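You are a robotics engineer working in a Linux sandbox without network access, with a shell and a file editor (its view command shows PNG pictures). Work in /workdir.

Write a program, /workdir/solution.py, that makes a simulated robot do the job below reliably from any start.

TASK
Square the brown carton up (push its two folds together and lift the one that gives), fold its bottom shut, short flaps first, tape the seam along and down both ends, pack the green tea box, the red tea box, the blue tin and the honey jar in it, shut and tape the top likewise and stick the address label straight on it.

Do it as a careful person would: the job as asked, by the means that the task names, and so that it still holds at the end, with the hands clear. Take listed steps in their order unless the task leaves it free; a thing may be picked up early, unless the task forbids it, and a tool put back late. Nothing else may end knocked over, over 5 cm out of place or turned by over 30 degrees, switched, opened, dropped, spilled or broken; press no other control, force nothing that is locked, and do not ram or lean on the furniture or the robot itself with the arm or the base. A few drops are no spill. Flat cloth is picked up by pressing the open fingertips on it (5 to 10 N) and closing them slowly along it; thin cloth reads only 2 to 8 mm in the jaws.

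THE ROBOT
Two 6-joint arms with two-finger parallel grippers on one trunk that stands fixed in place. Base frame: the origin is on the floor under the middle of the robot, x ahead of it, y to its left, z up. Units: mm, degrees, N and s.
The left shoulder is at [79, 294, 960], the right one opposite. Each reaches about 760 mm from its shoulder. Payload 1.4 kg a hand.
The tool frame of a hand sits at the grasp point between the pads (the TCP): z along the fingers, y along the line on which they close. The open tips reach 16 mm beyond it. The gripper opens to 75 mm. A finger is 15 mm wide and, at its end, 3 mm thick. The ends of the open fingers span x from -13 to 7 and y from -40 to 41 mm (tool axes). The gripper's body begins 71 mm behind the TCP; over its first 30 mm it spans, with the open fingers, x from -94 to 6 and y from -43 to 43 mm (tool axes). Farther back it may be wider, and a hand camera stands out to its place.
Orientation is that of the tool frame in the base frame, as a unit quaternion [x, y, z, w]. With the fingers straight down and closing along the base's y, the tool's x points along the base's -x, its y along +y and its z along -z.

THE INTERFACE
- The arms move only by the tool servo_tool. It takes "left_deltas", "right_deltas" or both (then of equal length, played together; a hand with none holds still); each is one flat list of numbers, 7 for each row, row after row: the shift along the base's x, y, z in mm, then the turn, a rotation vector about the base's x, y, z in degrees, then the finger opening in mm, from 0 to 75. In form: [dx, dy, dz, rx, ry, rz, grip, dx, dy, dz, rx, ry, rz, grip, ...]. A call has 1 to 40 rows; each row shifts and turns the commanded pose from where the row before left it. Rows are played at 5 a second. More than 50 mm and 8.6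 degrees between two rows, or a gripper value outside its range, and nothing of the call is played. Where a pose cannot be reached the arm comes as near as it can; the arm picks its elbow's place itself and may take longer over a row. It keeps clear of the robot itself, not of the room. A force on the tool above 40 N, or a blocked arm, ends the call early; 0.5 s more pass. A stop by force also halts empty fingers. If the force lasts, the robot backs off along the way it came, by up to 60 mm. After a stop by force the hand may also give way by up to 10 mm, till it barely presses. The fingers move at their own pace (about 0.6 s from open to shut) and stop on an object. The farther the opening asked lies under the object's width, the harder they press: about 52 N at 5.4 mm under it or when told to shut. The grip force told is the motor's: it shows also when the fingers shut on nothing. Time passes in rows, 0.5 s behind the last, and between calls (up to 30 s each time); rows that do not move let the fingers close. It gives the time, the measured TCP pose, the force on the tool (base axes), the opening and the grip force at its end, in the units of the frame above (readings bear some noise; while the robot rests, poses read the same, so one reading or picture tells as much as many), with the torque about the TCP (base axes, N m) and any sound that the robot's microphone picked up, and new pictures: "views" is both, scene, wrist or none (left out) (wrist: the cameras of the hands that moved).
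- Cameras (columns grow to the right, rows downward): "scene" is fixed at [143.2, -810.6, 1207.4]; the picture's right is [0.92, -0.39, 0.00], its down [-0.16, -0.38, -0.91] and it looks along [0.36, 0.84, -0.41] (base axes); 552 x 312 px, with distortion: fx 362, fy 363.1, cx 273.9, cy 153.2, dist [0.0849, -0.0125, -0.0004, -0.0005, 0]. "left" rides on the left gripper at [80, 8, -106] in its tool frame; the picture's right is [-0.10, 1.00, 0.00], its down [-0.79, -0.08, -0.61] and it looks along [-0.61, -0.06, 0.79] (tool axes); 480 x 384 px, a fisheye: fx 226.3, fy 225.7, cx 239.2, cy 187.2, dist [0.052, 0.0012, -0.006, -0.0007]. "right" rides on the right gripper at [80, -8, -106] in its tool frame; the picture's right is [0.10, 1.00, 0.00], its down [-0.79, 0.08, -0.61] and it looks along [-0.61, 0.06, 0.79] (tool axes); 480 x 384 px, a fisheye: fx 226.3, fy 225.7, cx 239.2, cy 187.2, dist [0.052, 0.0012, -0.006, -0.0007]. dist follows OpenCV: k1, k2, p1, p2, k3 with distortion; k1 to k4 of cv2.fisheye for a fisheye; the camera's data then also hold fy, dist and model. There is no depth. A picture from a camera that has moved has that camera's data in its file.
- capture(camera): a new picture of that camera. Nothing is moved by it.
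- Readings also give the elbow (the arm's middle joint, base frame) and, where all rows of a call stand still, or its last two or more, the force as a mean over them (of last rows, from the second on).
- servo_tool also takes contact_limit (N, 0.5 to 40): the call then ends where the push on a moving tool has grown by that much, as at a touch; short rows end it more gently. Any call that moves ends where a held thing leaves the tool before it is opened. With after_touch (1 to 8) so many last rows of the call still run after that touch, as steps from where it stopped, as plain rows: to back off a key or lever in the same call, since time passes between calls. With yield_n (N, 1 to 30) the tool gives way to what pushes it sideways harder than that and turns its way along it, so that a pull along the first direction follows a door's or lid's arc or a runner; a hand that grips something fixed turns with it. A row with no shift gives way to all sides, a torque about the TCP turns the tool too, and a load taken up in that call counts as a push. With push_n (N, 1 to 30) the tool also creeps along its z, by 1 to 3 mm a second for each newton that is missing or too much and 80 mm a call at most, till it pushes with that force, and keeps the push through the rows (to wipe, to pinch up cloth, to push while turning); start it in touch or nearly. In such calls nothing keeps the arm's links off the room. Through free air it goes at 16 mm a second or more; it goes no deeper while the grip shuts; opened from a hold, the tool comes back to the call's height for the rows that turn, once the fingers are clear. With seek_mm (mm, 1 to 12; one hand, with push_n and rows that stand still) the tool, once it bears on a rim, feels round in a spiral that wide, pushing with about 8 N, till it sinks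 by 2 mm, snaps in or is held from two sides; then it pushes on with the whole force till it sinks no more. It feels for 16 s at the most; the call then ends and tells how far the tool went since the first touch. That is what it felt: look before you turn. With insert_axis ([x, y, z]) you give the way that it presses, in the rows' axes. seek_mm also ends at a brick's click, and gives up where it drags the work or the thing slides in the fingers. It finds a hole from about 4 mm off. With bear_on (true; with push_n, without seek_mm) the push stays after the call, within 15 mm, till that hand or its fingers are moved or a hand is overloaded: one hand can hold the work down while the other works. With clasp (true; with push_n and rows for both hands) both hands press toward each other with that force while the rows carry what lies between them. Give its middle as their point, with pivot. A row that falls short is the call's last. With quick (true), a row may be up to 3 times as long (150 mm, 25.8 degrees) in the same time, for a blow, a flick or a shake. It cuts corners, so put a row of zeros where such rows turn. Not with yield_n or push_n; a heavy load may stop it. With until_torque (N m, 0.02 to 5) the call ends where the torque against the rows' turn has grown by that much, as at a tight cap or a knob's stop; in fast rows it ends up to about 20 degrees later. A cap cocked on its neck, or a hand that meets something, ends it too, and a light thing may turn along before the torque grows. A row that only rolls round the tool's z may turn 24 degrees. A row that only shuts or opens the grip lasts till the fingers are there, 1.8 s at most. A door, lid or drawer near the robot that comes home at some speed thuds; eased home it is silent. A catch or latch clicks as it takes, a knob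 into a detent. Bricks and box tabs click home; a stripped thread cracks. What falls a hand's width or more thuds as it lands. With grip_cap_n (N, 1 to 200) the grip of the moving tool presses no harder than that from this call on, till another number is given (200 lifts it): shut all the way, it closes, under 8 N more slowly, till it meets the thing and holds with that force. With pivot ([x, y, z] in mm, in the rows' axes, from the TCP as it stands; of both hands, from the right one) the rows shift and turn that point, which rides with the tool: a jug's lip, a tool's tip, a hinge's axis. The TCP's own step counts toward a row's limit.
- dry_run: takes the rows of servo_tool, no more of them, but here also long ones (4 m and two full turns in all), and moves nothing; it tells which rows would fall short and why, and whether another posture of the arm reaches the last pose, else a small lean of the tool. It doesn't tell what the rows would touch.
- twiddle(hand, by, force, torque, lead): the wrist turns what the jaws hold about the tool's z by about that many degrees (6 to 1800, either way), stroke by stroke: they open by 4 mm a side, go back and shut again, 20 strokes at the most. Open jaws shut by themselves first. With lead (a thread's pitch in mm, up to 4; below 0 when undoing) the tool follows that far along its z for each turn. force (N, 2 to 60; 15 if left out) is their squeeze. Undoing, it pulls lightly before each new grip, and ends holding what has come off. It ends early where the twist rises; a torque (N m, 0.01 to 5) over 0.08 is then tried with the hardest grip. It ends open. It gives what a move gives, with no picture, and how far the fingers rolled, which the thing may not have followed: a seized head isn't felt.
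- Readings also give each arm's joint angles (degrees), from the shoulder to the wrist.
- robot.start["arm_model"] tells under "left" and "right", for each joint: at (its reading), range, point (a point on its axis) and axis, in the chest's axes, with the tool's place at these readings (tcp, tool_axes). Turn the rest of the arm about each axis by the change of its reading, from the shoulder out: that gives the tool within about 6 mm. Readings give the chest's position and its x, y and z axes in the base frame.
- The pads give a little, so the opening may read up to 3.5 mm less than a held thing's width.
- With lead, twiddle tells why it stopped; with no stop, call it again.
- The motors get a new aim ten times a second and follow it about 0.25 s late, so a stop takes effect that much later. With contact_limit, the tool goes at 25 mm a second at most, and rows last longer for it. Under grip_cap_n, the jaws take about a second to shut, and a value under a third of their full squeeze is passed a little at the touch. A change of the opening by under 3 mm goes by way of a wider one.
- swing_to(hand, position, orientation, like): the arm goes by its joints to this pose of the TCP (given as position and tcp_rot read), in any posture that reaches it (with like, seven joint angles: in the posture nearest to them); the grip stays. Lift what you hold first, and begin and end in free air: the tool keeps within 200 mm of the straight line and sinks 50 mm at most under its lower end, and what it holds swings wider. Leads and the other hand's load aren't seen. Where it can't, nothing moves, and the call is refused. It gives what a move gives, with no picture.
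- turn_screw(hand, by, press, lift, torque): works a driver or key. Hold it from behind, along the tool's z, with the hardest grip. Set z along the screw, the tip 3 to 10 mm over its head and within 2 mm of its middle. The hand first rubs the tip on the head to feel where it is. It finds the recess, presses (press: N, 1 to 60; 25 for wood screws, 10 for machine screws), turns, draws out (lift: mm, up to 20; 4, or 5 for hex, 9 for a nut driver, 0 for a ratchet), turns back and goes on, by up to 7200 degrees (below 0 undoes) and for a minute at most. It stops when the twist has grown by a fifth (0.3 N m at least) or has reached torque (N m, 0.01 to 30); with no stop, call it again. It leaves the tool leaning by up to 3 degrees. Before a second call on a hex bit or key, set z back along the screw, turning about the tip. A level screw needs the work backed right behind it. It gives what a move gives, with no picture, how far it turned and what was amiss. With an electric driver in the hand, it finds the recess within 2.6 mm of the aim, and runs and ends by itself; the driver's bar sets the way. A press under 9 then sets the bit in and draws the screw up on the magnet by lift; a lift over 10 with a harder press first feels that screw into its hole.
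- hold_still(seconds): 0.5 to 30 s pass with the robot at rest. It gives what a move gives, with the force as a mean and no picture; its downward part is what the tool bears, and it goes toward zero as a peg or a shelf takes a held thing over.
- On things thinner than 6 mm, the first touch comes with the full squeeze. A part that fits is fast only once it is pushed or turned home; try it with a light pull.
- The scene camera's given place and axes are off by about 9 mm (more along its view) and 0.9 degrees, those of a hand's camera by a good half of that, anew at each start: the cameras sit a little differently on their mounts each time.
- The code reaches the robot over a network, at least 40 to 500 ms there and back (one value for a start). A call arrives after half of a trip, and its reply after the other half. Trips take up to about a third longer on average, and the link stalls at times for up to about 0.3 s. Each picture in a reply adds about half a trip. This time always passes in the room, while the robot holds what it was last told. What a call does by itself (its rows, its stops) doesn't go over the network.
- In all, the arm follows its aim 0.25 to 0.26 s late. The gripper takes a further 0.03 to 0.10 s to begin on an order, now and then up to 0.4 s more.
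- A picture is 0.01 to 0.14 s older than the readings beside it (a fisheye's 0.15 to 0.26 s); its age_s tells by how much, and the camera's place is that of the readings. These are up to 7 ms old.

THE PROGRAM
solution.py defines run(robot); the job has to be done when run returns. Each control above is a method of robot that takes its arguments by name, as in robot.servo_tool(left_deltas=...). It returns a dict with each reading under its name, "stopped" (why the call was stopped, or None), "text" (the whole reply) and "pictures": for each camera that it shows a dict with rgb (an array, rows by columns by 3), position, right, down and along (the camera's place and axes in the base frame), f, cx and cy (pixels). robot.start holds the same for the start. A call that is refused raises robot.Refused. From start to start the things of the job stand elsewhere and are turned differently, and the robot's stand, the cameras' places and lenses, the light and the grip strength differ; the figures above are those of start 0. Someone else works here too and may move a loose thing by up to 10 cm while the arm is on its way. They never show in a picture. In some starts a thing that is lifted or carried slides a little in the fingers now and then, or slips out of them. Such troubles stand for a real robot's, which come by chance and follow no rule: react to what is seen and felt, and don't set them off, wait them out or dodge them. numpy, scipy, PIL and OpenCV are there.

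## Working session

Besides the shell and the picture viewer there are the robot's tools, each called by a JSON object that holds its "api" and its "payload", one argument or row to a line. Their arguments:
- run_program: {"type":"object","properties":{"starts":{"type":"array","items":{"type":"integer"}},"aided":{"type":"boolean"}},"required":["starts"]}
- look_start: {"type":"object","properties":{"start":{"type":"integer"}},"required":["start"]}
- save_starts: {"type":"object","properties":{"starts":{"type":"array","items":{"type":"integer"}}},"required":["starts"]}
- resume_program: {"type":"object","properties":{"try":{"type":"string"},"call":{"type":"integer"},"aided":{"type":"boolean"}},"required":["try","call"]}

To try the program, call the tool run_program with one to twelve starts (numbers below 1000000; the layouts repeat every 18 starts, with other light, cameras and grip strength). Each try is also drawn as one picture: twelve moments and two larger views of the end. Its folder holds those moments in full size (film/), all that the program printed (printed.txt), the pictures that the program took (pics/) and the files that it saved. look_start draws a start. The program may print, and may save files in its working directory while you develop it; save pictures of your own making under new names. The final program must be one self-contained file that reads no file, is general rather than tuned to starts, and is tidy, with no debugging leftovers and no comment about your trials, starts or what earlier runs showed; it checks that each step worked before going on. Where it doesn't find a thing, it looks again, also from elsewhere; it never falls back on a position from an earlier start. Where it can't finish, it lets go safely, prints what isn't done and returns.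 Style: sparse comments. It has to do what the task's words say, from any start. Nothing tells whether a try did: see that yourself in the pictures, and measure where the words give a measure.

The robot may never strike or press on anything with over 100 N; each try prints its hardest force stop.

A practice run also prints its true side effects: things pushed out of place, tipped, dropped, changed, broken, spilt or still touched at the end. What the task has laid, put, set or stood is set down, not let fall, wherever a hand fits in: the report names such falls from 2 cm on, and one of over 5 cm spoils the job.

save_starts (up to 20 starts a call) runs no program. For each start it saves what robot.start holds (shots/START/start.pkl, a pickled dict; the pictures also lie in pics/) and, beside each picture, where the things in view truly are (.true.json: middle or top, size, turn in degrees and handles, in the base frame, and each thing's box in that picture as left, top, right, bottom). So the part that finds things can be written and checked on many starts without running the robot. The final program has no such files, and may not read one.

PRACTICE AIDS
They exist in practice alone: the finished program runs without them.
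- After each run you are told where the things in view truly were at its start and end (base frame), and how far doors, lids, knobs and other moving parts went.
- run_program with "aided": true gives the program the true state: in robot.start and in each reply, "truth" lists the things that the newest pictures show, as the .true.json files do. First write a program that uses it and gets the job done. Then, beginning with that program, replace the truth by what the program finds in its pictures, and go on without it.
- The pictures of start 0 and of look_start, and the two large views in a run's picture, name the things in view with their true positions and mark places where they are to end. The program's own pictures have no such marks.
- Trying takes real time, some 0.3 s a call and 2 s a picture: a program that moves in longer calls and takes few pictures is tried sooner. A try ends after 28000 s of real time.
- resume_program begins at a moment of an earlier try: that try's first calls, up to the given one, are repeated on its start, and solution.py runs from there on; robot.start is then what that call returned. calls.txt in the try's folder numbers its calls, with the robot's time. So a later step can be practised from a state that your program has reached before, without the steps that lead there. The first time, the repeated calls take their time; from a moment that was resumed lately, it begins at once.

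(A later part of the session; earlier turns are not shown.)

{"api": "run_program", "payload": {
  "starts": [126,127,128,133,140,141,142,143],
  "aided": true
}}

```text
start 126: the program ran to its end; ended at 1545 s after 577 calls; force stops 0; side effects: none; picture: runs/075_start126/film.png
truly, at the start (base frame, mm): brown carton middle [430.0, -130.0, 742.0], turned -79.0 degrees; green tea box middle [384.0, 87.0, 760.0], turned -159.0 degrees; brown carton inside top [386.0, -139.0, 818.0], turned -79.0 degrees; red tea box middle [380.0, 195.0, 760.0], turned -153.0 degrees; blue tin middle [530.0, 76.0, 760.0], turned -5.0 degrees; honey jar middle [532.0, 250.0, 760.0], turned 75.0 degrees; address label middle [664.0, 185.0, 815.0], turned -104.0 degrees; brown carton left bottom flap middle [340.0, -112.0, 748.0], turned to 0.0 degrees (shut 90.0, open 0.0); brown carton front bottom flap middle [342.0, -147.0, 742.0], turned to 0.0 degrees (shut 90.0, open 0.0); brown carton left wall middle [423.0, -96.0, 748.0], turned to 2.0 degrees (shut 90.0, open 0.0); brown carton left top flap middle [506.0, -80.0, 748.0], turned to 0.0 degrees (shut 90.0, open 0.0); brown carton back bottom flap middle [371.0, -294.0, 751.0], turned to 0.0 degrees (shut 90.0, open 0.0); brown carton front top flap middle [517.0, -114.0, 742.0], turned to 0.0 degrees (shut 90.0, open 0.0); brown carton back wall middle [458.0, -278.0, 751.0], turned to 178.0 degrees (shut 90.0, open 0.0); brown carton right bottom flap middle [381.0, -328.0, 744.0], turned to -0.0 degrees (shut 90.0, open 0.0); brown carton right wall middle [464.0, -312.0, 744.0], turned to 2.0 degrees (shut 90.0, open 0.0)
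truly, at the end (base frame, mm): brown carton middle [461.0, -140.0, 792.0], turned -55.0 degrees; green tea box middle [437.0, -154.0, 767.0], turned -55.0 degrees; brown carton inside top [398.0, -184.0, 748.0], turned -55.0 degrees; red tea box middle [374.0, -188.0, 766.0], turned 125.0 degrees; blue tin middle [478.0, -219.0, 767.0], turned -70.0 degrees; honey jar middle [417.0, -255.0, 768.0], turned -20.0 degrees; address label middle [664.0, 185.0, 815.0], turned -104.0 degrees; brown carton left top flap middle [335.0, -92.0, 878.0], turned to 0.7 degrees (shut 90.0, open 0.0); brown carton back top flap middle [334.0, -228.0, 882.0], turned to -0.7 degrees (shut 90.0, open 0.0); brown carton front top flap middle [462.0, -139.0, 881.0], turned to -1.3 degrees (shut 90.0, open 0.0); brown carton right top flap middle [462.0, -276.0, 877.0], turned to 0.1 degrees (shut 90.0, open 0.0); brown carton back wall middle [335.0, -227.0, 793.0], turned to 90.0 degrees (shut 90.0, open 0.0); brown carton left wall middle [334.0, -92.0, 793.0], turned to 90.0 degrees (shut 90.0, open 0.0); brown carton right wall middle [461.0, -276.0, 793.0], turned to 90.0 degrees (shut 90.0, open 0.0); brown carton left bottom flap middle [356.0, -123.0, 746.0], turned to 89.7 degrees (shut 90.0, open 0.0); brown carton right bottom flap middle [440.0, -244.0, 746.0], turned to 89.7 degrees (shut 90.0, open 0.0)
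truly, parts that move: brown carton left bottom flap turns from 90 (shut) to 0 (open) degrees: 0 at the start, 0 to 154.7 on the way, 89.7 at the end; brown carton front bottom flap turns from 90 (shut) to 0 (open) degrees: 0 at the start, -1.4 to 90.3 on the way, 89.9 at the end; brown carton left wall turns from 90 (shut) to 0 (open) degrees: 2 at the start, 2 to 131.3 on the way, 90 at the end; brown carton left top flap turns from 90 (shut) to 0 (open) degrees: 0 at the start, 0 to 1 on the way, 0.7 at the end; brown carton back bottom flap turns from 90 (shut) to 0 (open) degrees: 0 at the start, -9.1 to 90.3 on the way, 89.9 at the end; brown carton front top flap turns from 90 (shut) to 0 (open) degrees: 0 at the start, -8.2 to 1.4 on the way, -1.3 at the end; brown carton back wall turns from 90 (shut) to 0 (open) degrees: 178 at the start, 48.7 to 178 on the way, 90 at the end; brown carton right bottom flap turns from 90 (shut) to 0 (open) degrees: -0 at the start, -0.1 to 99 on the way, 89.7 at the end

start 127: the program ran to its end; ended at 1197 s after 443 calls; force stops 0; side effects: none; picture: runs/075_start127/film.png
truly, at the start (base frame, mm): brown carton middle [440.0, -215.0, 742.0], turned -95.0 degrees; green tea box middle [342.0, 27.0, 760.0], turned -152.0 degrees; brown carton inside top [395.0, -211.0, 818.0], turned -95.0 degrees; red tea box middle [365.0, 185.0, 760.0], turned -87.0 degrees; blue tin middle [459.0, 51.0, 760.0], turned 12.0 degrees; honey jar middle [484.0, 183.0, 760.0], turned 153.0 degrees; address label middle [583.0, 72.0, 815.0], turned -76.0 degrees; brown carton left bottom flap middle [358.0, -173.0, 748.0], turned to 0.0 degrees (shut 90.0, open 0.0); brown carton front bottom flap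 middle [351.0, -208.0, 742.0], turned to 0.0 degrees (shut 90.0, open 0.0); brown carton left wall middle [443.0, -180.0, 748.0], turned to 2.0 degrees (shut 90.0, open 0.0); brown carton back bottom flap middle [339.0, -357.0, 751.0], turned to 0.0 degrees (shut 90.0, open 0.0); brown carton left top flap middle [527.0, -187.0, 748.0], turned to 0.0 degrees (shut 90.0, open 0.0); brown carton back wall middle [428.0, -364.0, 751.0], turned to 178.0 degrees (shut 90.0, open 0.0); brown carton front top flap middle [528.0, -222.0, 742.0], turned to 0.0 degrees (shut 90.0, open 0.0); brown carton right bottom flap middle [340.0, -393.0, 744.0], turned to -0.0 degrees (shut 90.0, open 0.0); brown carton right wall middle [425.0, -400.0, 744.0], turned to 2.0 degrees (shut 90.0, open 0.0)
truly, at the end (base frame, mm): brown carton middle [462.0, -116.0, 792.0], turned -53.0 degrees; green tea box middle [342.0, 27.0, 760.0], turned -152.0 degrees; brown carton inside top [401.0, -162.0, 748.0], turned -53.0 degrees; red tea box middle [365.0, 185.0, 760.0], turned -87.0 degrees; blue tin middle [467.0, 65.0, 760.0], turned 7.0 degrees; honey jar middle [484.0, 183.0, 760.0], turned 153.0 degrees; address label middle [583.0, 72.0, 815.0], turned -76.0 degrees; brown carton back top flap middle [340.0, -208.0, 881.0], turned to 0.9 degrees (shut 90.0, open 0.0); brown carton right top flap middle [468.0, -251.0, 877.0], turned to 0.0 degrees (shut 90.0, open 0.0); brown carton back wall middle [339.0, -208.0, 792.0], turned to 90.2 degrees (shut 90.0, open 0.0); brown carton right wall middle [468.0, -252.0, 792.0], turned to 89.8 degrees (shut 90.0, open 0.0); red tape gun middle [423.0, -635.0, 769.0], turned 14.0 degrees; brown carton front top flap middle [462.0, -116.0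, 881.0], turned to -0.5 degrees (shut 90.0, open 0.0); brown carton right bottom flap middle [445.0, -221.0, 745.0], turned to 89.7 degrees (shut 90.0, open 0.0); brown carton back bottom flap middle [370.0, -185.0, 742.0], turned to 90.0 degrees (shut 90.0, open 0.0); brown carton left top flap middle [334.0, -73.0, 877.0], turned to -0.0 degrees (shut 90.0, open 0.0)
truly, parts that move: brown carton left bottom flap turns from 90 (shut) to 0 (open) degrees: 0 at the start, 0 to 154.1 on the way, 89.9 at the end; brown carton front bottom flap turns from 90 (shut) to 0 (open) degrees: 0 at the start, -2.2 to 90.3 on the way, 90 at the end; brown carton left wall turns from 90 (shut) to 0 (open) degrees: 2 at the start, 2 to 128.6 on the way, 89.8 at the end; brown carton back bottom flap turns from 90 (shut) to 0 (open) degrees: 0 at the start, -8.6 to 90.3 on the way, 90 at the end; brown carton left top flap turns from 90 (shut) to 0 (open) degrees: 0 at the start, 0 to 0 on the way, -0 at the end; brown carton back wall turns from 90 (shut) to 0 (open) degrees: 178 at the start, 51.4 to 178 on the way, 90.2 at the end; brown carton front top flap turns from 90 (shut) to 0 (open) degrees: 0 at the start, -9.3 to 1.4 on the way, -0.5 at the end; brown carton right bottom flap turns from 90 (shut) to 0 (open) degrees: -0 at the start, -0 to 99.8 on the way, 89.7 at the end

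start 128: the program ran to its end; ended at 1133 s after 444 calls; force stops 0; side effects: none; picture: runs/075_start128/film.png
truly, at the start (base frame, mm): brown carton middle [339.0, -205.0, 742.0], turned -90.0 degrees; green tea box middle [265.0, 30.0, 760.0], turned 63.0 degrees; brown carton inside top [294.0, -205.0, 818.0], turned -90.0 degrees; red tea box middle [258.0, 168.0, 760.0], turned -179.0 degrees; blue tin middle [379.0, 20.0, 760.0], turned -56.0 degrees; honey jar middle [513.0, -66.0, 760.0], turned -116.0 degrees; address label middle [484.0, 60.0, 815.0], turned -90.0 degrees; brown carton left wall middle [339.0, -170.0, 748.0], turned to 2.0 degrees (shut 90.0, open 0.0); brown carton front top flap middle [428.0, -205.0, 742.0], turned to 0.0 degrees (shut 90.0, open 0.0); brown carton left top flap middle [424.0, -170.0, 748.0], turned to 0.0 degrees (shut 90.0, open 0.0); brown carton back wall middle [339.0, -355.0, 751.0], turned to 178.0 degrees (shut 90.0, open 0.0); brown carton back top flap middle [428.0, -355.0, 751.0], turned to 0.0 degrees (shut 90.0, open 0.0); brown carton front bottom flap middle [250.0, -205.0, 742.0], turned to 0.0 degrees (shut 90.0, open 0.0); brown carton left bottom flap middle [254.0, -170.0, 748.0], turned to 0.0 degrees (shut 90.0, open 0.0); brown carton right wall middle [339.0, -390.0, 744.0], turned to 2.0 degrees (shut 90.0, open 0.0); brown carton right top flap middle [424.0, -390.0, 744.0], turned to -0.0 degrees (shut 90.0, open 0.0)
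truly, at the end (base frame, mm): brown carton middle [458.0, -140.0, 792.0], turned -56.0 degrees; green tea box middle [430.0, -148.0, 766.0], turned 124.0 degrees; brown carton inside top [395.0, -183.0, 748.0], turned -56.0 degrees; red tea box middle [375.0, -190.0, 766.0], turned -57.0 degrees; blue tin middle [473.0, -220.0, 767.0], turned -82.0 degrees; honey jar middle [415.0, -256.0, 768.0], turned 151.0 degrees; address label middle [484.0, 60.0, 815.0], turned -90.0 degrees; brown carton back top flap middle [331.0, -227.0, 881.0], turned to -1.3 degrees (shut 90.0, open 0.0); brown carton left top flap middle [332.0, -91.0, 877.0], turned to 0.0 degrees (shut 90.0, open 0.0); brown carton right top flap middle [458.0, -275.0, 877.0], turned to -0.0 degrees (shut 90.0, open 0.0); brown carton front top flap middle [458.0, -140.0, 881.0], turned to 0.3 degrees (shut 90.0, open 0.0); brown carton back wall middle [332.0, -227.0, 792.0], turned to 90.2 degrees (shut 90.0, open 0.0); brown carton left wall middle [332.0, -91.0, 792.0], turned to 89.8 degrees (shut 90.0, open 0.0); brown carton right wall middle [458.0, -275.0, 792.0], turned to 89.8 degrees (shut 90.0, open 0.0); brown carton right bottom flap middle [437.0, -244.0, 745.0], turned to 89.7 degrees (shut 90.0, open 0.0); brown carton back bottom flap middle [363.0, -205.0, 742.0], turned to 90.0 degrees (shut 90.0, open 0.0)
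truly, parts that move: brown carton left wall turns from 90 (shut) to 0 (open) degrees: 2 at the start, 2 to 130 on the way, 89.8 at the end; brown carton front top flap turns from 90 (shut) to 0 (open) degrees: 0 at the start, -8.6 to 1.3 on the way, 0.3 at the end; brown carton left top flap turns from 90 (shut) to 0 (open) degrees: 0 at the start, 0 to 0 on the way, 0 at the end; brown carton back wall turns from 90 (shut) to 0 (open) degrees: 178 at the start, 50 to 178 on the way, 90.2 at the end; brown carton back top flap turns from 90 (shut) to 0 (open) degrees: 0 at the start, -1.3 to 1.6 on the way, -1.3 at the end; brown carton front bottom flap turns from 90 (shut) to 0 (open) degrees: 0 at the start, -1.3 to 90.3 on the way, 90.1 at the end; brown carton left bottom flap turns from 90 (shut) to 0 (open) degrees: 0 at the start, 0 to 155.1 on the way, 89.8 at the end; brown carton right wall turns from 90 (shut) to 0 (open) degrees: 2 at the start, 2 to 130 on the way, 89.8 at the end

start 133: the program ran to its end; ended at 1408 s after 572 calls; force stops 0; side effects: none; picture: runs/075_start133/film.png
truly, at the start (base frame, mm): green tea box middle [321.0, 76.0, 760.0], turned 65.0 degrees; brown carton inside top [420.0, -160.0, 818.0], turned -96.0 degrees; red tea box middle [412.0, 26.0, 760.0], turned 100.0 degrees; blue tin middle [512.0, 135.0, 760.0], turned 65.0 degrees; honey jar middle [525.0, 8.0, 760.0], turned 44.0 degrees; address label middle [659.0, 46.0, 815.0], turned -76.0 degrees; brown carton left bottom flap middle [384.0, -121.0, 748.0], turned to 0.0 degrees (shut 90.0, open 0.0); brown carton front bottom flap middle [376.0, -155.0, 742.0], turned to 0.0 degrees (shut 90.0, open 0.0); brown carton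 left wall middle [468.0, -130.0, 748.0], turned to 2.0 degrees (shut 90.0, open 0.0); brown carton back bottom flap middle [359.0, -304.0, 751.0], turned to 0.0 degrees (shut 90.0, open 0.0); brown carton right bottom flap middle [359.0, -340.0, 744.0], turned to -0.0 degrees (shut 90.0, open 0.0); brown carton back wall middle [447.0, -314.0, 751.0], turned to 178.0 degrees (shut 90.0, open 0.0); brown carton left top flap middle [553.0, -140.0, 748.0], turned to 0.0 degrees (shut 90.0, open 0.0); brown carton front top flap middle [552.0, -175.0, 742.0], turned to 0.0 degrees (shut 90.0, open 0.0); brown carton right wall middle [443.0, -349.0, 744.0], turned to 2.0 degrees (shut 90.0, open 0.0); label feeder middle [684.0, 52.0, 777.0], turned -76.0 degrees
truly, at the end (base frame, mm): brown carton middle [465.0, -135.0, 792.0], turned -57.0 degrees; green tea box middle [437.0, -144.0, 766.0], turned 122.0 degrees; brown carton inside top [401.0, -177.0, 748.0], turned -57.0 degrees; red tea box middle [376.0, -180.0, 766.0], turned 124.0 degrees; blue tin middle [481.0, -216.0, 767.0], turned -3.0 degrees; honey jar middle [420.0, -250.0, 768.0], turned -49.0 degrees; address label middle [659.0, 46.0, 815.0], turned -76.0 degrees; brown carton left top flap middle [340.0, -83.0, 877.0], turned to 0.0 degrees (shut 90.0, open 0.0); brown carton back top flap middle [336.0, -219.0, 881.0], turned to -0.9 degrees (shut 90.0, open 0.0); brown carton right top flap middle [462.0, -271.0, 877.0], turned to -0.0 degrees (shut 90.0, open 0.0); brown carton front top flap middle [466.0, -135.0, 881.0], turned to -0.4 degrees (shut 90.0, open 0.0); brown carton back wall middle [337.0, -219.0, 793.0], turned to 90.0 degrees (shut 90.0, open 0.0); brown carton left wall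 middle [340.0, -83.0, 793.0], turned to 90.0 degrees (shut 90.0, open 0.0); brown carton right wall middle [462.0, -271.0, 793.0], turned to 90.0 degrees (shut 90.0, open 0.0); brown carton left bottom flap middle [361.0, -116.0, 746.0], turned to 89.7 degrees (shut 90.0, open 0.0); brown carton right bottom flap middle [441.0, -239.0, 746.0], turned to 89.7 degrees (shut 90.0, open 0.0)
truly, parts that move: brown carton left bottom flap turns from 90 (shut) to 0 (open) degrees: 0 at the start, 0 to 152.7 on the way, 89.7 at the end; brown carton front bottom flap turns from 90 (shut) to 0 (open) degrees: 0 at the start, -2.1 to 90.3 on the way, 89.9 at the end; brown carton left wall turns from 90 (shut) to 0 (open) degrees: 2 at the start, 2 to 129.4 on the way, 90 at the end; brown carton back bottom flap turns from 90 (shut) to 0 (open) degrees: 0 at the start, -8.7 to 90.3 on the way, 89.9 at the end; brown carton right bottom flap turns from 90 (shut) to 0 (open) degrees: -0 at the start, -0 to 99.7 on the way, 89.7 at the end; brown carton back wall turns from 90 (shut) to 0 (open) degrees: 178 at the start, 50.6 to 178 on the way, 90 at the end; brown carton left top flap turns from 90 (shut) to 0 (open) degrees: 0 at the start, 0 to 0 on the way, 0 at the end; brown carton front top flap turns from 90 (shut) to 0 (open) degrees: 0 at the start, -8.7 to 1.6 on the way, -0.4 at the end

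start 140: the program ran to its end; ended at 1425 s after 573 calls; force stops 0; side effects: none; picture: runs/075_start140/film.png
truly, at the start (base frame, mm): brown carton middle [484.0, -189.0, 742.0], turned -91.0 degrees; green tea box middle [437.0, 43.0, 760.0], turned 144.0 degrees; brown carton inside top [440.0, -188.0, 818.0], turned -91.0 degrees; red tea box middle [564.0, 10.0, 760.0], turned 17.0 degrees; blue tin middle [498.0, 157.0, 760.0], turned 111.0 degrees; honey jar middle [565.0, 248.0, 760.0], turned 3.0 degrees; address label middle [652.0, 144.0, 815.0], turned -79.0 degrees; brown carton left bottom flap middle [400.0, -153.0, 748.0], turned to 0.0 degrees (shut 90.0, open 0.0); brown carton front bottom flap middle [395.0, -188.0, 742.0], turned to 0.0 degrees (shut 90.0, open 0.0); brown carton left wall middle [485.0, -153.0, 748.0], turned to 2.0 degrees (shut 90.0, open 0.0); brown carton back bottom flap middle [394.0, -338.0, 751.0], turned to 0.0 degrees (shut 90.0, open 0.0); brown carton back wall middle [483.0, -338.0, 751.0], turned to 178.0 degrees (shut 90.0, open 0.0); brown carton left top flap middle [570.0, -154.0, 748.0], turned to 0.0 degrees (shut 90.0, open 0.0); brown carton front top flap middle [573.0, -190.0, 742.0], turned to 0.0 degrees (shut 90.0, open 0.0); brown carton back top flap middle [572.0, -339.0, 751.0], turned to 0.0 degrees (shut 90.0, open 0.0)
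truly, at the end (base frame, mm): brown carton middle [461.0, -36.0, 792.0], turned -63.0 degrees; green tea box middle [438.0, -52.0, 767.0], turned 117.0 degrees; brown carton inside top [392.0, -70.0, 748.0], turned -63.0 degrees; red tea box middle [371.0, -76.0, 767.0], turned -65.0 degrees; blue tin middle [469.0, -128.0, 776.0], turned 21.0 degrees; honey jar middle [403.0, -141.0, 768.0], turned 127.0 degrees; address label middle [652.0, 144.0, 815.0], turned -79.0 degrees; brown carton right top flap middle [444.0, -171.0, 877.0], turned to -1.5 degrees (shut 90.0, open 0.0); brown carton left top flap middle [341.0, 30.0, 877.0], turned to -1.2 degrees (shut 90.0, open 0.0); brown carton back top flap middle [324.0, -106.0, 881.0], turned to -0.6 degrees (shut 90.0, open 0.0); brown carton front top flap middle [460.0, -36.0, 881.0], turned to 1.1 degrees (shut 90.0, open 0.0); brown carton right wall middle [443.0, -170.0, 793.0], turned to 89.7 degrees (shut 90.0, open 0.0); brown carton left wall middle [342.0, 29.0, 793.0], turned to 89.7 degrees (shut 90.0, open 0.0); brown carton back wall middle [324.0, -106.0, 793.0], turned to 90.3 degrees (shut 90.0, open 0.0); brown carton right bottom flap middle [426.0, -136.0, 746.0], turned to 89.7 degrees (shut 90.0, open 0.0); brown carton left bottom flap middle [359.0, -5.0, 746.0], turned to 89.7 degrees (shut 90.0, open 0.0)
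truly, parts that move: brown carton left bottom flap turns from 90 (shut) to 0 (open) degrees: 0 at the start, 0 to 154.8 on the way, 89.7 at the end; brown carton front bottom flap turns from 90 (shut) to 0 (open) degrees: 0 at the start, -2.2 to 90.3 on the way, 89.9 at the end; brown carton left wall turns from 90 (shut) to 0 (open) degrees: 2 at the start, 2 to 129.7 on the way, 89.7 at the end; brown carton back bottom flap turns from 90 (shut) to 0 (open) degrees: 0 at the start, -9.1 to 90.3 on the way, 89.9 at the end; brown carton back wall turns from 90 (shut) to 0 (open) degrees: 178 at the start, 50.3 to 178 on the way, 90.3 at the end; brown carton left top flap turns from 90 (shut) to 0 (open) degrees: 0 at the start, -3.6 to 0 on the way, -1.2 at the end; brown carton front top flap turns from 90 (shut) to 0 (open) degrees: 0 at the start, -8.3 to 4.3 on the way, 1.1 at the end; brown carton back top flap turns from 90 (shut) to 0 (open) degrees: 0 at the start, -0.6 to 1.5 on the way, -0.6 at the end

start 141: the program ran to its end; ended at 1410 s after 537 calls; force stops 0; side effects: none; picture: runs/075_start141/film.png
truly, at the start (base frame, mm): green tea box middle [336.0, 21.0, 760.0], turned 25.0 degrees; brown carton inside top [453.0, -203.0, 818.0], turned -114.0 degrees; red tea box middle [351.0, 187.0, 760.0], turned -129.0 degrees; blue tin middle [473.0, 202.0, 760.0], turned 53.0 degrees; honey jar middle [436.0, 17.0, 760.0], turned -40.0 degrees; address label middle [617.0, 64.0, 815.0], turned -119.0 degrees; brown carton left bottom flap middle [430.0, -155.0, 748.0], turned to 0.0 degrees (shut 90.0, open 0.0); brown carton front bottom flap middle [412.0, -186.0, 742.0], turned to 0.0 degrees (shut 90.0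, open 0.0); brown carton back bottom flap middle [352.0, -323.0, 751.0], turned to 0.0 degrees (shut 90.0, open 0.0); brown carton left wall middle [508.0, -189.0, 748.0], turned to 2.0 degrees (shut 90.0, open 0.0); brown carton right bottom flap middle [342.0, -357.0, 744.0], turned to -0.0 degrees (shut 90.0, open 0.0); brown carton back wall middle [434.0, -359.0, 751.0], turned to 178.0 degrees (shut 90.0, open 0.0); brown carton right wall middle [419.0, -391.0, 744.0], turned to 2.0 degrees (shut 90.0, open 0.0); brown carton left top flap middle [586.0, -223.0, 748.0], turned to 0.0 degrees (shut 90.0, open 0.0); brown carton front top flap middle [575.0, -257.0, 742.0], turned to 0.0 degrees (shut 90.0, open 0.0); brown carton back top flap middle [515.0, -394.0, 751.0], turned to 0.0 degrees (shut 90.0, open 0.0)
truly, at the end (base frame, mm): brown carton middle [463.0, -143.0, 792.0], turned -58.0 degrees; green tea box middle [435.0, -153.0, 766.0], turned 122.0 degrees; brown carton inside top [398.0, -184.0, 748.0], turned -58.0 degrees; red tea box middle [370.0, -182.0, 766.0], turned 122.0 degrees; blue tin middle [473.0, -221.0, 767.0], turned 79.0 degrees; honey jar middle [415.0, -258.0, 768.0], turned -87.0 degrees; address label middle [617.0, 64.0, 815.0], turned -119.0 degrees; brown carton left top flap middle [338.0, -90.0, 877.0], turned to 0.0 degrees (shut 90.0, open 0.0); brown carton back top flap middle [332.0, -226.0, 881.0], turned to -1.3 degrees (shut 90.0, open 0.0); brown carton right top flap middle [458.0, -279.0, 877.0], turned to -0.0 degrees (shut 90.0, open 0.0); brown carton front top flap middle [464.0, -143.0, 881.0], turned to -1.4 degrees (shut 90.0, open 0.0); brown carton left wall middle [338.0, -90.0, 792.0], turned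 to 90.0 degrees (shut 90.0, open 0.0); brown carton back wall middle [333.0, -225.0, 793.0], turned to 90.0 degrees (shut 90.0, open 0.0); brown carton right wall middle [457.0, -279.0, 792.0], turned to 90.0 degrees (shut 90.0, open 0.0); brown carton left bottom flap middle [358.0, -122.0, 746.0], turned to 89.7 degrees (shut 90.0, open 0.0); brown carton right bottom flap middle [437.0, -247.0, 746.0], turned to 89.7 degrees (shut 90.0, open 0.0)
truly, parts that move: brown carton left bottom flap turns from 90 (shut) to 0 (open) degrees: 0 at the start, 0 to 151.2 on the way, 89.7 at the end; brown carton front bottom flap turns from 90 (shut) to 0 (open) degrees: 0 at the start, -3.3 to 90.3 on the way, 90 at the end; brown carton back bottom flap turns from 90 (shut) to 0 (open) degrees: 0 at the start, -6.7 to 90.3 on the way, 89.9 at the end; brown carton left wall turns from 90 (shut) to 0 (open) degrees: 2 at the start, 2 to 130.7 on the way, 90 at the end; brown carton right bottom flap turns from 90 (shut) to 0 (open) degrees: -0 at the start, -0.7 to 99.6 on the way, 89.7 at the end; brown carton back wall turns from 90 (shut) to 0 (open) degrees: 178 at the start, 49.3 to 178 on the way, 90 at the end; brown carton right wall turns from 90 (shut) to 0 (open) degrees: 2 at the start, 2 to 130.7 on the way, 90 at the end; brown carton left top flap turns from 90 (shut) to 0 (open) degrees: 0 at the start, 0 to 0 on the way, 0 at the end

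start 142: the program ran to its end; ended at 1562 s after 643 calls; force stops 0; side effects: none; picture: runs/075_start142/film.png
truly, at the start (base frame, mm): brown carton middle [465.0, -233.0, 742.0], turned -101.0 degrees; green tea box middle [395.0, 11.0, 760.0], turned 30.0 degrees; brown carton inside top [421.0, -224.0, 818.0], turned -101.0 degrees; red tea box middle [374.0, 123.0, 760.0], turned -111.0 degrees; blue tin middle [509.0, 17.0, 760.0], turned -161.0 degrees; honey jar middle [610.0, -49.0, 760.0], turned 131.0 degrees; address label middle [686.0, 66.0, 815.0], turned -78.0 degrees; brown carton left bottom flap middle [388.0, -182.0, 748.0], turned to 0.0 degrees (shut 90.0, open 0.0); brown carton front bottom flap middle [378.0, -216.0, 742.0], turned to 0.0 degrees (shut 90.0, open 0.0); brown carton left wall middle [472.0, -198.0, 748.0], turned to 2.0 degrees (shut 90.0, open 0.0); brown carton back bottom flap middle [349.0, -363.0, 751.0], turned to 0.0 degrees (shut 90.0, open 0.0); brown carton right bottom flap middle [347.0, -398.0, 744.0], turned to -0.0 degrees (shut 90.0, open 0.0); brown carton back wall middle [437.0, -380.0, 751.0], turned to 178.0 degrees (shut 90.0, open 0.0); brown carton left top flap middle [555.0, -214.0, 748.0], turned to 0.0 degrees (shut 90.0, open 0.0); brown carton front top flap middle [552.0, -250.0, 742.0], turned to 0.0 degrees (shut 90.0, open 0.0); brown carton right wall middle [430.0, -415.0, 744.0], turned to 2.0 degrees (shut 90.0, open 0.0)
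truly, at the end (base frame, mm): brown carton middle [473.0, -133.0, 792.0], turned -55.0 degrees; green tea box middle [443.0, -140.0, 766.0], turned 124.0 degrees; brown carton inside top [409.0, -177.0, 748.0], turned -55.0 degrees; red tea box middle [389.0, -187.0, 768.0], turned -54.0 degrees; blue tin middle [490.0, -213.0, 767.0], turned 31.0 degrees; honey jar middle [433.0, -253.0, 768.0], turned 97.0 degrees; address label middle [686.0, 66.0, 815.0], turned -78.0 degrees; brown carton left top flap middle [346.0, -85.0, 878.0], turned to 0.0 degrees (shut 90.0, open 0.0); brown carton back top flap middle [346.0, -221.0, 882.0], turned to -0.7 degrees (shut 90.0, open 0.0); brown carton front top flap middle [473.0, -133.0, 881.0], turned to 0.7 degrees (shut 90.0, open 0.0); brown carton right top flap middle [473.0, -269.0, 878.0], turned to -0.0 degrees (shut 90.0, open 0.0); brown carton left wall middle [346.0, -85.0, 793.0], turned to 89.8 degrees (shut 90.0, open 0.0); brown carton back wall middle [346.0, -221.0, 793.0], turned to 90.2 degrees (shut 90.0, open 0.0); brown carton right wall middle [473.0, -269.0, 793.0], turned to 89.8 degrees (shut 90.0, open 0.0); brown carton left bottom flap middle [367.0, -116.0, 746.0], turned to 89.7 degrees (shut 90.0, open 0.0); brown carton right bottom flap middle [451.0, -238.0, 746.0], turned to 89.7 degrees (shut 90.0, open 0.0)
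truly, parts that move: brown carton left bottom flap turns from 90 (shut) to 0 (open) degrees: 0 at the start, 0 to 151.4 on the way, 89.7 at the end; brown carton front bottom flap turns from 90 (shut) to 0 (open) degrees: 0 at the start, -1.4 to 90.3 on the way, 89.7 at the end; brown carton left wall turns from 90 (shut) to 0 (open) degrees: 2 at the start, 2 to 130 on the way, 89.8 at the end; brown carton back bottom flap turns from 90 (shut) to 0 (open) degrees: 0 at the start, -8.1 to 90.3 on the way, 89.7 at the end; brown carton right bottom flap turns from 90 (shut) to 0 (open) degrees: -0 at the start, -0 to 100.1 on the way, 89.7 at the end; brown carton back wall turns from 90 (shut) to 0 (open) degrees: 178 at the start, 50 to 178 on the way, 90.2 at the end; brown carton left top flap turns from 90 (shut) to 0 (open) degrees: 0 at the start, 0 to 0 on the way, 0 at the end; brown carton front top flap turns from 90 (shut) to 0 (open) degrees: 0 at the start, -8.2 to 2.8 on the way, 0.7 at the end

start 143: the program ran to its end; ended at 1005 s after 390 calls; force stops 0; side effects: none; picture: runs/075_start143/film.png
truly, at the start (base frame, mm): brown carton middle [445.0, -169.0, 742.0], turned -72.0 degrees; green tea box middle [330.0, 68.0, 760.0], turned -24.0 degrees; brown carton inside top [402.0, -183.0, 818.0], turned -72.0 degrees; red tea box middle [362.0, 312.0, 760.0], turned -134.0 degrees; blue tin middle [437.0, 87.0, 760.0], turned -20.0 degrees; honey jar middle [574.0, 79.0, 760.0], turned 72.0 degrees; address label middle [549.0, 242.0, 815.0], turned -113.0 degrees; brown carton left bottom flap middle [353.0, -162.0, 748.0], turned to 0.0 degrees (shut 90.0, open 0.0); brown carton front bottom flap middle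 [360.0, -197.0, 742.0], turned to 0.0 degrees (shut 90.0, open 0.0); brown carton left wall middle [434.0, -136.0, 748.0], turned to 2.0 degrees (shut 90.0, open 0.0); label feeder middle [573.0, 232.0, 777.0], turned -113.0 degrees; brown carton left top flap middle [514.0, -109.0, 748.0], turned to 0.0 degrees (shut 90.0, open 0.0); brown carton front top flap middle [529.0, -141.0, 742.0], turned to 0.0 degrees (shut 90.0, open 0.0); brown carton back bottom flap middle [408.0, -339.0, 751.0], turned to 0.0 degrees (shut 90.0, open 0.0); brown carton back wall middle [492.0, -311.0, 751.0], turned to 178.0 degrees (shut 90.0, open 0.0); brown carton right bottom flap middle [422.0, -371.0, 744.0], turned to -0.0 degrees (shut 90.0, open 0.0)
truly, at the end (base frame, mm): brown carton middle [402.0, -221.0, 853.0], turned -9.0 degrees; green tea box middle [330.0, 68.0, 760.0], turned -24.0 degrees; brown carton inside top [472.0, -276.0, 854.0], turned -9.0 degrees; red tea box middle [362.0, 312.0, 760.0], turned -134.0 degrees; blue tin middle [437.0, 87.0, 760.0], turned -20.0 degrees; honey jar middle [574.0, 79.0, 760.0], turned 72.0 degrees; brown carton left bottom flap middle [472.0, -278.0, 927.0], turned to 90.7 degrees (shut 90.0, open 0.0); brown carton left wall middle [478.0, -232.0, 965.0], turned to 90.0 degrees (shut 90.0, open 0.0); brown carton front bottom flap middle [433.0, -277.0, 854.0], turned to 90.1 degrees (shut 90.0, open 0.0); brown carton back bottom flap middle [510.0, -287.0, 854.0], turned to 90.3 degrees (shut 90.0, open 0.0); brown carton left top flap middle [490.0, -148.0, 965.0], turned to 0.0 degrees (shut 90.0, open 0.0); brown carton right bottom flap middle [472.0, -278.0, 780.0], turned to 90.0 degrees (shut 90.0, open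 0.0); brown carton back wall middle [554.0, -242.0, 854.0], turned to 90.0 degrees (shut 90.0, open 0.0); red tape gun middle [469.0, -571.0, 769.0], turned 23.0 degrees; brown carton front top flap middle [413.0, -133.0, 853.0], turned to -1.2 degrees (shut 90.0, open 0.0); brown carton right wall middle [478.0, -232.0, 742.0], turned to 90.0 degrees (shut 90.0, open 0.0)
truly, parts that move: brown carton left bottom flap turns from 90 (shut) to 0 (open) degrees: 0 at the start, 0 to 153 on the way, 90.7 at the end; brown carton front bottom flap turns from 90 (shut) to 0 (open) degrees: 0 at the start, -21.3 to 90.3 on the way, 90.1 at the end; brown carton left wall turns from 90 (shut) to 0 (open) degrees: 2 at the start, 2 to 129.4 on the way, 90 at the end; brown carton left top flap turns from 90 (shut) to 0 (open) degrees: 0 at the start, 0 to 0 on the way, 0 at the end; brown carton front top flap turns from 90 (shut) to 0 (open) degrees: 0 at the start, -1.2 to 1.5 on the way, -1.2 at the end; brown carton back bottom flap turns from 90 (shut) to 0 (open) degrees: 0 at the start, -20.1 to 90.3 on the way, 90.3 at the end; brown carton back wall turns from 90 (shut) to 0 (open) degrees: 178 at the start, 50.6 to 178 on the way, 90 at the end; brown carton right bottom flap turns from 90 (shut) to 0 (open) degrees: -0 at the start, -0 to 100.4 on the way, 90 at the end
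```

```bash
cd /workdir; ./sum 075 | cut -c1-170; echo; sed -n '/== s5/,$p' runs/075_start143/out.txt | cut -c1-170; echo;  sed -n '/== s5/,$p' runs/075_start127/out.txt | cut -c1-170
```

```text
18:50:31
075_start126 #577 t1545 == s10
#346 SLID green tea box [-4 -3 13] [-3 3 10]
#441 SLID green tea box [-8 2 9] [-2 -3 10]
#466 SLID red tea box [-7 -3 12] [-7 3 11]
#487 SLID red tea box [-4 -2 9] [-8 -3 8]
#517 SLID blue tin [-3 -3 13] [1 4 11]
#543 SLID honey jar [-6 -1 12] [-5 3 10]
075_start127 #347 t853 == s5
#234 TROUBLE the left arm cannot reach [428 -86 947] seal:1971 tape:1938 steady:1897 __call__:746 reach:798
#318 TROUBLE the left arm cannot reach [437 -61 936] seal:1971 tape:1948 withdraw:863 move:805 reach:798
#322 MOVED blue tin [8 14 0]
#386 TROUBLE the carton is not where it should be turn_over:2220 upend:2213 roll:1466 deed:1354 reinspect:1629 inspect:1253 review:1155
#404 TROUBLE the carton is not where it should be reinspect:1629 inspect:1253 review:1155
#421 TROUBLE the carton is not where it should be reinspect:1629 inspect:1253 review:1155
075_start128 #444 t1132 == s10
#354 SLID red tea box [-4 -2 10] [-5 2 9]
#409 SLID honey jar [-2 -1 9] [4 -1 10]
075_start133 #572 t1408 == s10
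#355 SLID green tea box [-14 2 11] [-13 -4 14]
#427 SLID blue tin [-3 3 13] [1 5 10]
#447 MOVED green tea box [-38 -37 -1]
#447 MOVED red tea box [-37 -38 0]
#447 MOVED blue tin [-37 -37 0]
#448 MOVED green tea box [-12 -17 -2]
075_start140 #573 t1424 == s10
#343 SLID green tea box [11 -6 8] [-9 -3 12]
#358 TROUBLE a flap is not in the hand plant:2417 bring:2394 bring:1474 deed:1348
#377 SLID green tea box [-10 -5 15] [-8 5 16]
#400 SLID green tea box [5 -5 11] [-10 9 13]
#427 SLID red tea box [-16 -2 8] [-16 7 6]
#448 SLID red tea box [5 -6 10] [1 -9 9]
075_start141 #537 t1410 == s10
#217 MOVED tape gun [-14 -14 1]
#417 MOVED green tea box [-35 -33 0]
#417 MOVED red tea box [-35 -34 -1]
#418 MOVED green tea box [-14 -17 -1]
#418 MOVED red tea box [-14 -16 -1]
#455 MOVED green tea box [34 30 0]
075_start142 #643 t1562 == s10
#338 SLID green tea box [-19 -4 12] [-8 -4 13]
#387 MOVED green tea box [-11 -35 0]
#387 MOVED red tea box [-11 -35 0]
#388 MOVED green tea box [-3 -17 -2]
#388 MOVED red tea box [-3 -17 -2]
#408 SLID blue tin [-13 -2 9] [-8 6 6]
075_start143 #228 t612 == s4
#238 MOVED tape gun [-20 -20 0]
#307 ['stopped in row 40 (right hand): the arm was blocked; the commanded pose is now the measured one']
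#309 TROUBLE a move was cut short seal:1971 tape:1950 leave_gun:1855 travel:1082 travel:914 move:822 play:839
#346 TROUBLE the carton is not where it should be seal:1973 taped:1955 inspect:1253 review:1155
#349 ['right hand  (row 1: joint 6 at its end (1 is at the shoulder); short by 6.0 mm and 2.0 degrees)']
#366 TROUBLE the carton is not where it should be reinspect:1629 inspect:1253 review:1155


#347 t853 == s5 [91 90 70 90 89]
#372 t945 lead 2.4 dC[-6 -16 -4][90 20 -24] ft-2 lw90
#386 TROUBLE the carton is not where it should be turn_over:2220 upend:2213 roll:1466 deed:1354 reinspect:1629 inspect:1253 review:1155
#404 TROUBLE the carton is not where it should be reinspect:1629 inspect:1253 review:1155
#421 TROUBLE the carton is not where it should be reinspect:1629 inspect:1253 review:1155
#438 TROUBLE the carton is not where it should be reinspect:1629 inspect:1253 review:1155
EXC Failed('the carton is not where it should be') run:2428 attempt:2253 reinspect:1629 inspect:1253 review:1155
```

```bash
cd /workdir
sed -n '/== s4/,$p' runs/075_start143/out.txt | grep -E "^(why|#(22[89]|2[34][0-9]|29[0-9]|3[0-9][0-9]) )" | cut -c1-130; echo; sed -n '/== s3/,/== s5/p' runs/075_start127/out.txt | grep -vE "^#[0-9]+ t[0-9]+ -?[0-9]+ " | cut -c1-130; sed -n '/^class Rig/,/def stance/p' src/rig.py
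```

```text
#228 t612 == s4 [90 87 46 92 40] dC[1 -1 -1][-0 0 0] bb45 fb36 lb92 lw90 rb86
#232 t621 gun 0.79 [477 -560 740 -15 0 0] dC[1 -1 -1][-0 -0 0] bb45 fb36 lb92 lw90
#232 t621 shift [477 -560 740 -15 0 0] to [457 -575 740 21 0 0] at 45
#238 MOVED tape gun [-20 -20 0]
#244 t650 gun 0.81 [459 -580 740 20 0 0] dC[1 -1 -1][0 0 0] bb45 fb36 lb92 lw90 rb86
#290 t746 -65 63 [-0.1 -0.4 1 ] [2 -3 -1] r dC[1 -2 -1][0 0 0] bb90 fb90 lb92 lw90 rb90
#291 t749 -85 63 [-0.1 -0.7 1 ] [5 -4 -2] r
#292 t750 -98 63 [0.1 -1 1 ] [1 1 -1] r
#293 t751 -108 64 [0.3 -0.6 1 ] [-1 1 -3]
#294 t753 -122 64 [0.4 -0.5 1 ] [-1 -0 -4]
#295 t754 -122 64 [0.5 -0.5 0.4] [1 1 -0]
#296 t755 -128 54 [0.8 -0.1 0.3] [-4 1 -0]
#297 t756 -128 54 [0.4 -0.3 0.5] [-3 2 1]
#298 t757 -127 42 [0.1 -0.2 0.8] [1 -1 -2]
#299 t759 -122 38 [0.3 -0.2 0.4] [4 1 2] r
#300 t760 -122 22 [0.3 0 0.6] [4 -2 0] r
#301 t762 -122 4 [0.3 -0.2 0.6] [5 1 -0] r
#302 t764 -128 4 [0.3 -0.1 0.7] [-3 2 1]
#303 ['heard: snap']
#303 t767 -128 4 [0.3 -0.1 0.7] [1 -2 -1]
#307 ['stopped in row 40 (right hand): the arm was blocked; the commanded pose is now the measured one']
#309 TROUBLE a move was cut short seal:1971 tape:1950 leave_gun:1855 travel:1082 travel:914 move:822 play:839
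#330 t832 gun 0.78 [456 -570 740 23 0 0] dC[91 7 -14][33 86 -33] bb90 fb90 lb91 lw90 rb90
#346 TROUBLE the carton is not where it should be seal:1973 taped:1955 inspect:1253 review:1155
#349 ['right hand out of reach, approached as far as the arm can: row 1 (row 1: joint 6 at its end (1 is at the shoulder); short b
#366 TROUBLE the carton is not where it should be reinspect:1629 inspect:1253 review:1155
#383 TROUBLE the carton is not where it should be reinspect:1629 inspect:1253 review:1155

#94 t297 == s3 [78 0 2 2 -2] dC[2 -1 -2][-0 0 0] lw77
#107 t319 lead 2.4 dC[6 -7 -2][0 0 -0] bb2 lw91
#134 t369 ends [3.6 2.5] l[-60 0 39] r[55 1 45] dC[2 -1 -1][-0 -0 -1] lb112 lw87 rb94
#151 t401 deep 2.9 r[-78 -4 -4] dC[0 -1 -1][0 0 -1] lb154 lw87 rb51
#158 t430 tucked [87.5 51.3 -2.2 102.8 -2.3] dC[-1 0 -1][-0 0 0] lb102 lw87 rb51
#167 t450 deep 3.2 r[60 22 40] dC[-2 1 -1][0 -0 0] lb93 lw87 rb98
#174 t477 twist 2.4 [-3 0.3 -1.8] dC[-1 2 -1][0 0 0] fb78 lb93 lw88 rb100
#185 t512 twist 2.7 [0.5 -0.3 -4.3] dC[2 -0 -1][-0 0 -0] bb77 fb37 lb93 lw91 rb89
#192 t529 == s4 [90 87 46 92 44] dC[-0 -0 1][-0 0 0] bb44 fb37 lb93 lw90 rb86
#196 t541 gun 0.79 [432 -645 740 3 0 0] dC[-0 -0 1][0 0 0] bb44 fb37 lb93 lw90 rb86
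#217 t586 grasp 0.89 [-0.6 -0.2 2.5 3.2] dC[-0 -0 0][0 0 0] bb90 fb90 lb93 lw90 rb90
#234 TROUBLE the left arm cannot reach [428 -86 947] seal:1971 tape:1938 steady:1897 __call__:746 reach:798
#241 ['heard: snap']
#257 t668 gun 0.81 [429 -638 740 14 0 0] dC[-0 2 -2][0 0 0] bb90 fb90 lb93 lw90 rb90
#281 t714 grasp 0.88 [-3.6 0.1 3.1 2.4] dC[0 2 -2][0 0 0] bb90 fb90 lb93 lw90 rb90
#317 ['heard: snap']
#318 TROUBLE the left arm cannot reach [437 -61 936] seal:1971 tape:1948 withdraw:863 move:805 reach:798
#322 MOVED blue tin [8 14 0]
#339 t837 gun 0.82 [430 -638 740 13 0 0] dC[0 3 -1][0 0 0] bb90 fb90 lb93 lw90 rb90
#347 t853 taped [57 61 75 75 75 75 75 72 69] dC[-1 1 -0][0 0 0] bb90 fb90 lb93 lw90 rb90
#347 t853 == s5 [91 90 70 90 89]
class Rig:
    """Moves both arms along joint paths."""

    def __init__(self, robot):
        self.robot = robot
        self.arm = {h: Arm(h) for h in HANDS}
        self.take(robot.start)
        self.sent = dict(self.q)
        self.aim = dict(self.q)
        self.bias = {h: np.zeros(6) for h in HANDS}
        self.drag = {h: np.zeros(6) for h in HANDS}
        self.grip = {h: 75.0 for h in HANDS}
        self.dice = np.random.default_rng(0)

    def take(self, reply):
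        self.now = reply
        self.q = {h: np.delete(reply[h + '_joint angles'], 2) for h in HANDS}

    def boxes(self, *without):
        return [STAND, MAST, TOP]

    def tool(self, h):
        return self.arm[h].tool(self.q[h])

    def shape(self, h, q=None):
        return self.arm[h].balls(self.q[h] if q is None else q, self.grip[h]), self.arm[h].radii

    def reach(self, h, T, force=(0, 0, 0), point=(0, 0, 0)):
        arm = self.arm[h]
        q, margin = arm.solve(T)
        if margin < -1.5:
            raise Failed(f'the {h} arm cannot reach {T[:3, 3].round()}')
        give = arm.give(q, force, point)
        return q + give / max(1.0, arm.stretch(q, give + arm.give(q, arm.weight * Z, arm.centre))) - arm.sag(q)

    def move(self, step=20.0, grip=None, rest=0, **options):
        """Takes each named hand through its joint angles or poses; with both, they pass their points together."""
        paths = {h: options.pop(h) for h in HANDS if h in options}
        paths = {h: [self.aim[h]] + [p if np.ndim(p) == 1 else self.reach(h, p)
                                     for p in (path if isinstance(path, list) else [path])] for h, path in paths.items()}
        for h in paths:
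            self.grip[h] = float(self.grip[h] if grip is None else grip.get(h, self.grip[h]) if isinstance(grip, dict) else grip)
        rows = []
        for k in range(1, max(map(len, paths.values()))):
            legs = {h: (p[min(k - 1, len(p) - 1)], p[min(k, len(p) - 1)]) for h, p in paths.items()}
            count = 1
            for h, (a, b) in legs.items():
                T = chain(h, np.linspace(a, b, 9))[0]
                way = np.linalg.norm(np.diff(T[:, :3, 3], axis=0), axis=1).max() / step
                spin = np.linalg.norm(rotvec(T[1:, :3, :3] @ np.swapaxes(T[:-1, :3, :3], 1, 2)), axis=1).max() / 6.5
                count = max(count, int(np.ceil(8 * max(way, spin))), int(np.ceil(np.abs(b - a).max() / 8)))
            rows += [{h: a + (b - a) * (i + 1) / count for h, (a, b) in legs.items()} for i in range(count)]
        rows += rows[-1:] * rest
        views = options.pop('views', 'none')
        for k in range(0, len(rows), 40):
            self.play(rows[k:k + 40], dict(options, views=views if k + 40 >= len(rows) else 'none'))

    def play(self, rows, options):
        for h in rows[0]:
            arm, deltas = self.arm[h], []
            for row in rows:
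                self.drag[h] = np.clip(self.drag[h] + 3.0 * (row[h] - self.aim[h]), -FRICTION, FRICTION)
                q = row[h] + self.bias[h] + self.drag[h] + arm.give(row[h], arm.weight * Z, arm.centre)
                q = np.clip(q, LOW, HIGH)
                A, B = chain(h, self.sent[h])[0], chain(h, q)[0]
                deltas += [*(B[:3, 3] - A[:3, 3]), *rotvec(B[:3, :3] @ A[:3, :3].T), self.grip[h]]
                self.aim[h], self.sent[h] = row[h], q
            options[h + '_deltas'] = [float(d) for d in deltas]
        self.take(self.robot.servo_tool(**options))
        if self.now['stopped'] or 'out of reach' in self.now['text']:
            for h in HANDS:
                self.relax(h)
            raise Failed('a move was cut short')

    def relax(self, h):
        """Aims the arm at where it is."""
        self.aim[h] = self.sent[h] = self.q[h]
        T = chain(h, self.q[h])[0]
        with suppress(self.robot.Refused):
            self.take(self.robot.swing_to(hand=h, position=T[:3, 3].tolist(), orientation=Rot.from_matrix(T[:3, :3]).as_quat().tolist()))

    def wait(self, seconds):
        self.take(self.robot.hold_still(seconds=seconds))

    def jaws(self, h, grip, **options):
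        self.move(grip=grip, rest=2, **{h: self.aim[h]}, **options)
        return self.now[h + '_opening']

    def pinches(self, h):
        return 1.0 < self.now[h + '_opening'] < 16.0

    def holds(self, h):
        return self.now[h + '_opening'] > 16.0

    def withdraw(self, *hands, back=30.0):
        """Takes the force off the hands and draws them back along their fingers."""
        self.move(12.0, **{h: [self.q[h], self.tool(h) @ pose(-back * Z)] for h in hands})

    def settle(self, rounds=2, **goals):
        """Trims the aim in free air until the hands are where they should be."""
        goals = {h: g if np.ndim(g) == 1 else self.reach(h, g) for h, g in goals.items()}
        if any(np.abs(q - self.aim[h]).max() > 1e-6 for h, q in goals.items()):
            self.move(step=12.0, **goals)
        for _ in range(rounds):
            off = {h: q for h, q in goals.items()
                   if np.linalg.norm((self.arm[h].tool(q) - self.tool(h))[:3, 3]) > 1.2}
            for h, q in off.items():
                self.bias[h] = np.clip(self.bias[h] + q - self.q[h], -2.5, 2.5)
                self.aim[h] = self.q[h]
            if off:
                self.move(**off)

    def route(self, h, goal, grip):
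        arm, start, rest, boxes = self.arm[h], self.aim[h], self.shape(other(h)), self.boxes()
        room = lambda q: np.minimum(arm.clearance(q, grip, boxes, other=rest, wanted=16.0), arm.outreach(q) / 30.0 - 2.0)
        ends = room(np.array([start, goal]))
        weights = np.array([1.0, 1.0, 0.8, 0.5, 0.4, 0.2])

        def fault(nodes, spacing):
            along = np.concatenate([[0], np.cumsum(np.linalg.norm(np.diff(nodes, axis=0) * weights, axis=1) + 1e-6)])
            s = np.linspace(0, along[-1], int(along[-1] / spacing) + 3)
            q = np.column_stack([np.interp(s, along, column) for column in nodes.T])
            wanted = np.minimum(1.5, np.minimum(ends[0] + 0.08 * s, ends[1] + 0.08 * (along[-1] - s)) - 0.15)
            return max(0.0, ((wanted - room(q)) / np.maximum(wanted, 0.5)).max()), along[-1]

        best = np.linspace(start, goal, 4)
        bad, length = fault(best, 1.2)
        for k in range(900 * (bad > 0)):
            nodes = best.copy() if k % 4 else np.linspace(start, goal, 4)
            noise = self.dice.normal(size=(2, 6)) * self.dice.integers(0, 2, (2, 1)) + self.dice.normal(size=6) * (k % 3 == 0)
            nodes[1:3] = np.clip(nodes[1:3] + noise * self.dice.choice([2.0, 5.0, 12.0]) / np.sqrt(weights), LOW + 3, HIGH - 3)
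            rough = fault(nodes, 8.0)
            if 200 * rough[0] + rough[1] < 200 * bad + length:
                fine = fault(nodes, 1.2)
                if 200 * fine[0] + fine[1] < 200 * bad + length:
                    best, (bad, length) = nodes, fine
            if bad == 0 and k > 60:
                break
        if bad > 0.8:
            raise Failed(f'the {h} arm finds no free way')
        return list(best[1:])

    def travel(self, h, goal, grip=None, **options):
        goal = goal if np.ndim(goal) == 1 else self.reach(h, goal)
        grip = self.grip[h] if grip is None else grip
        if grip < self.grip[h] - 8.0:
            self.move(grip=grip, **{h: self.aim[h]})
        self.move(**{h: self.route(h, goal, grip)}, **{'step': 32.0, **options}, grip=grip)

    def stance(self, h, marks, grip, choices=POINTING, liking=lambda R: 0.0, rivals=None, swing=False, without=('carton',)):
```

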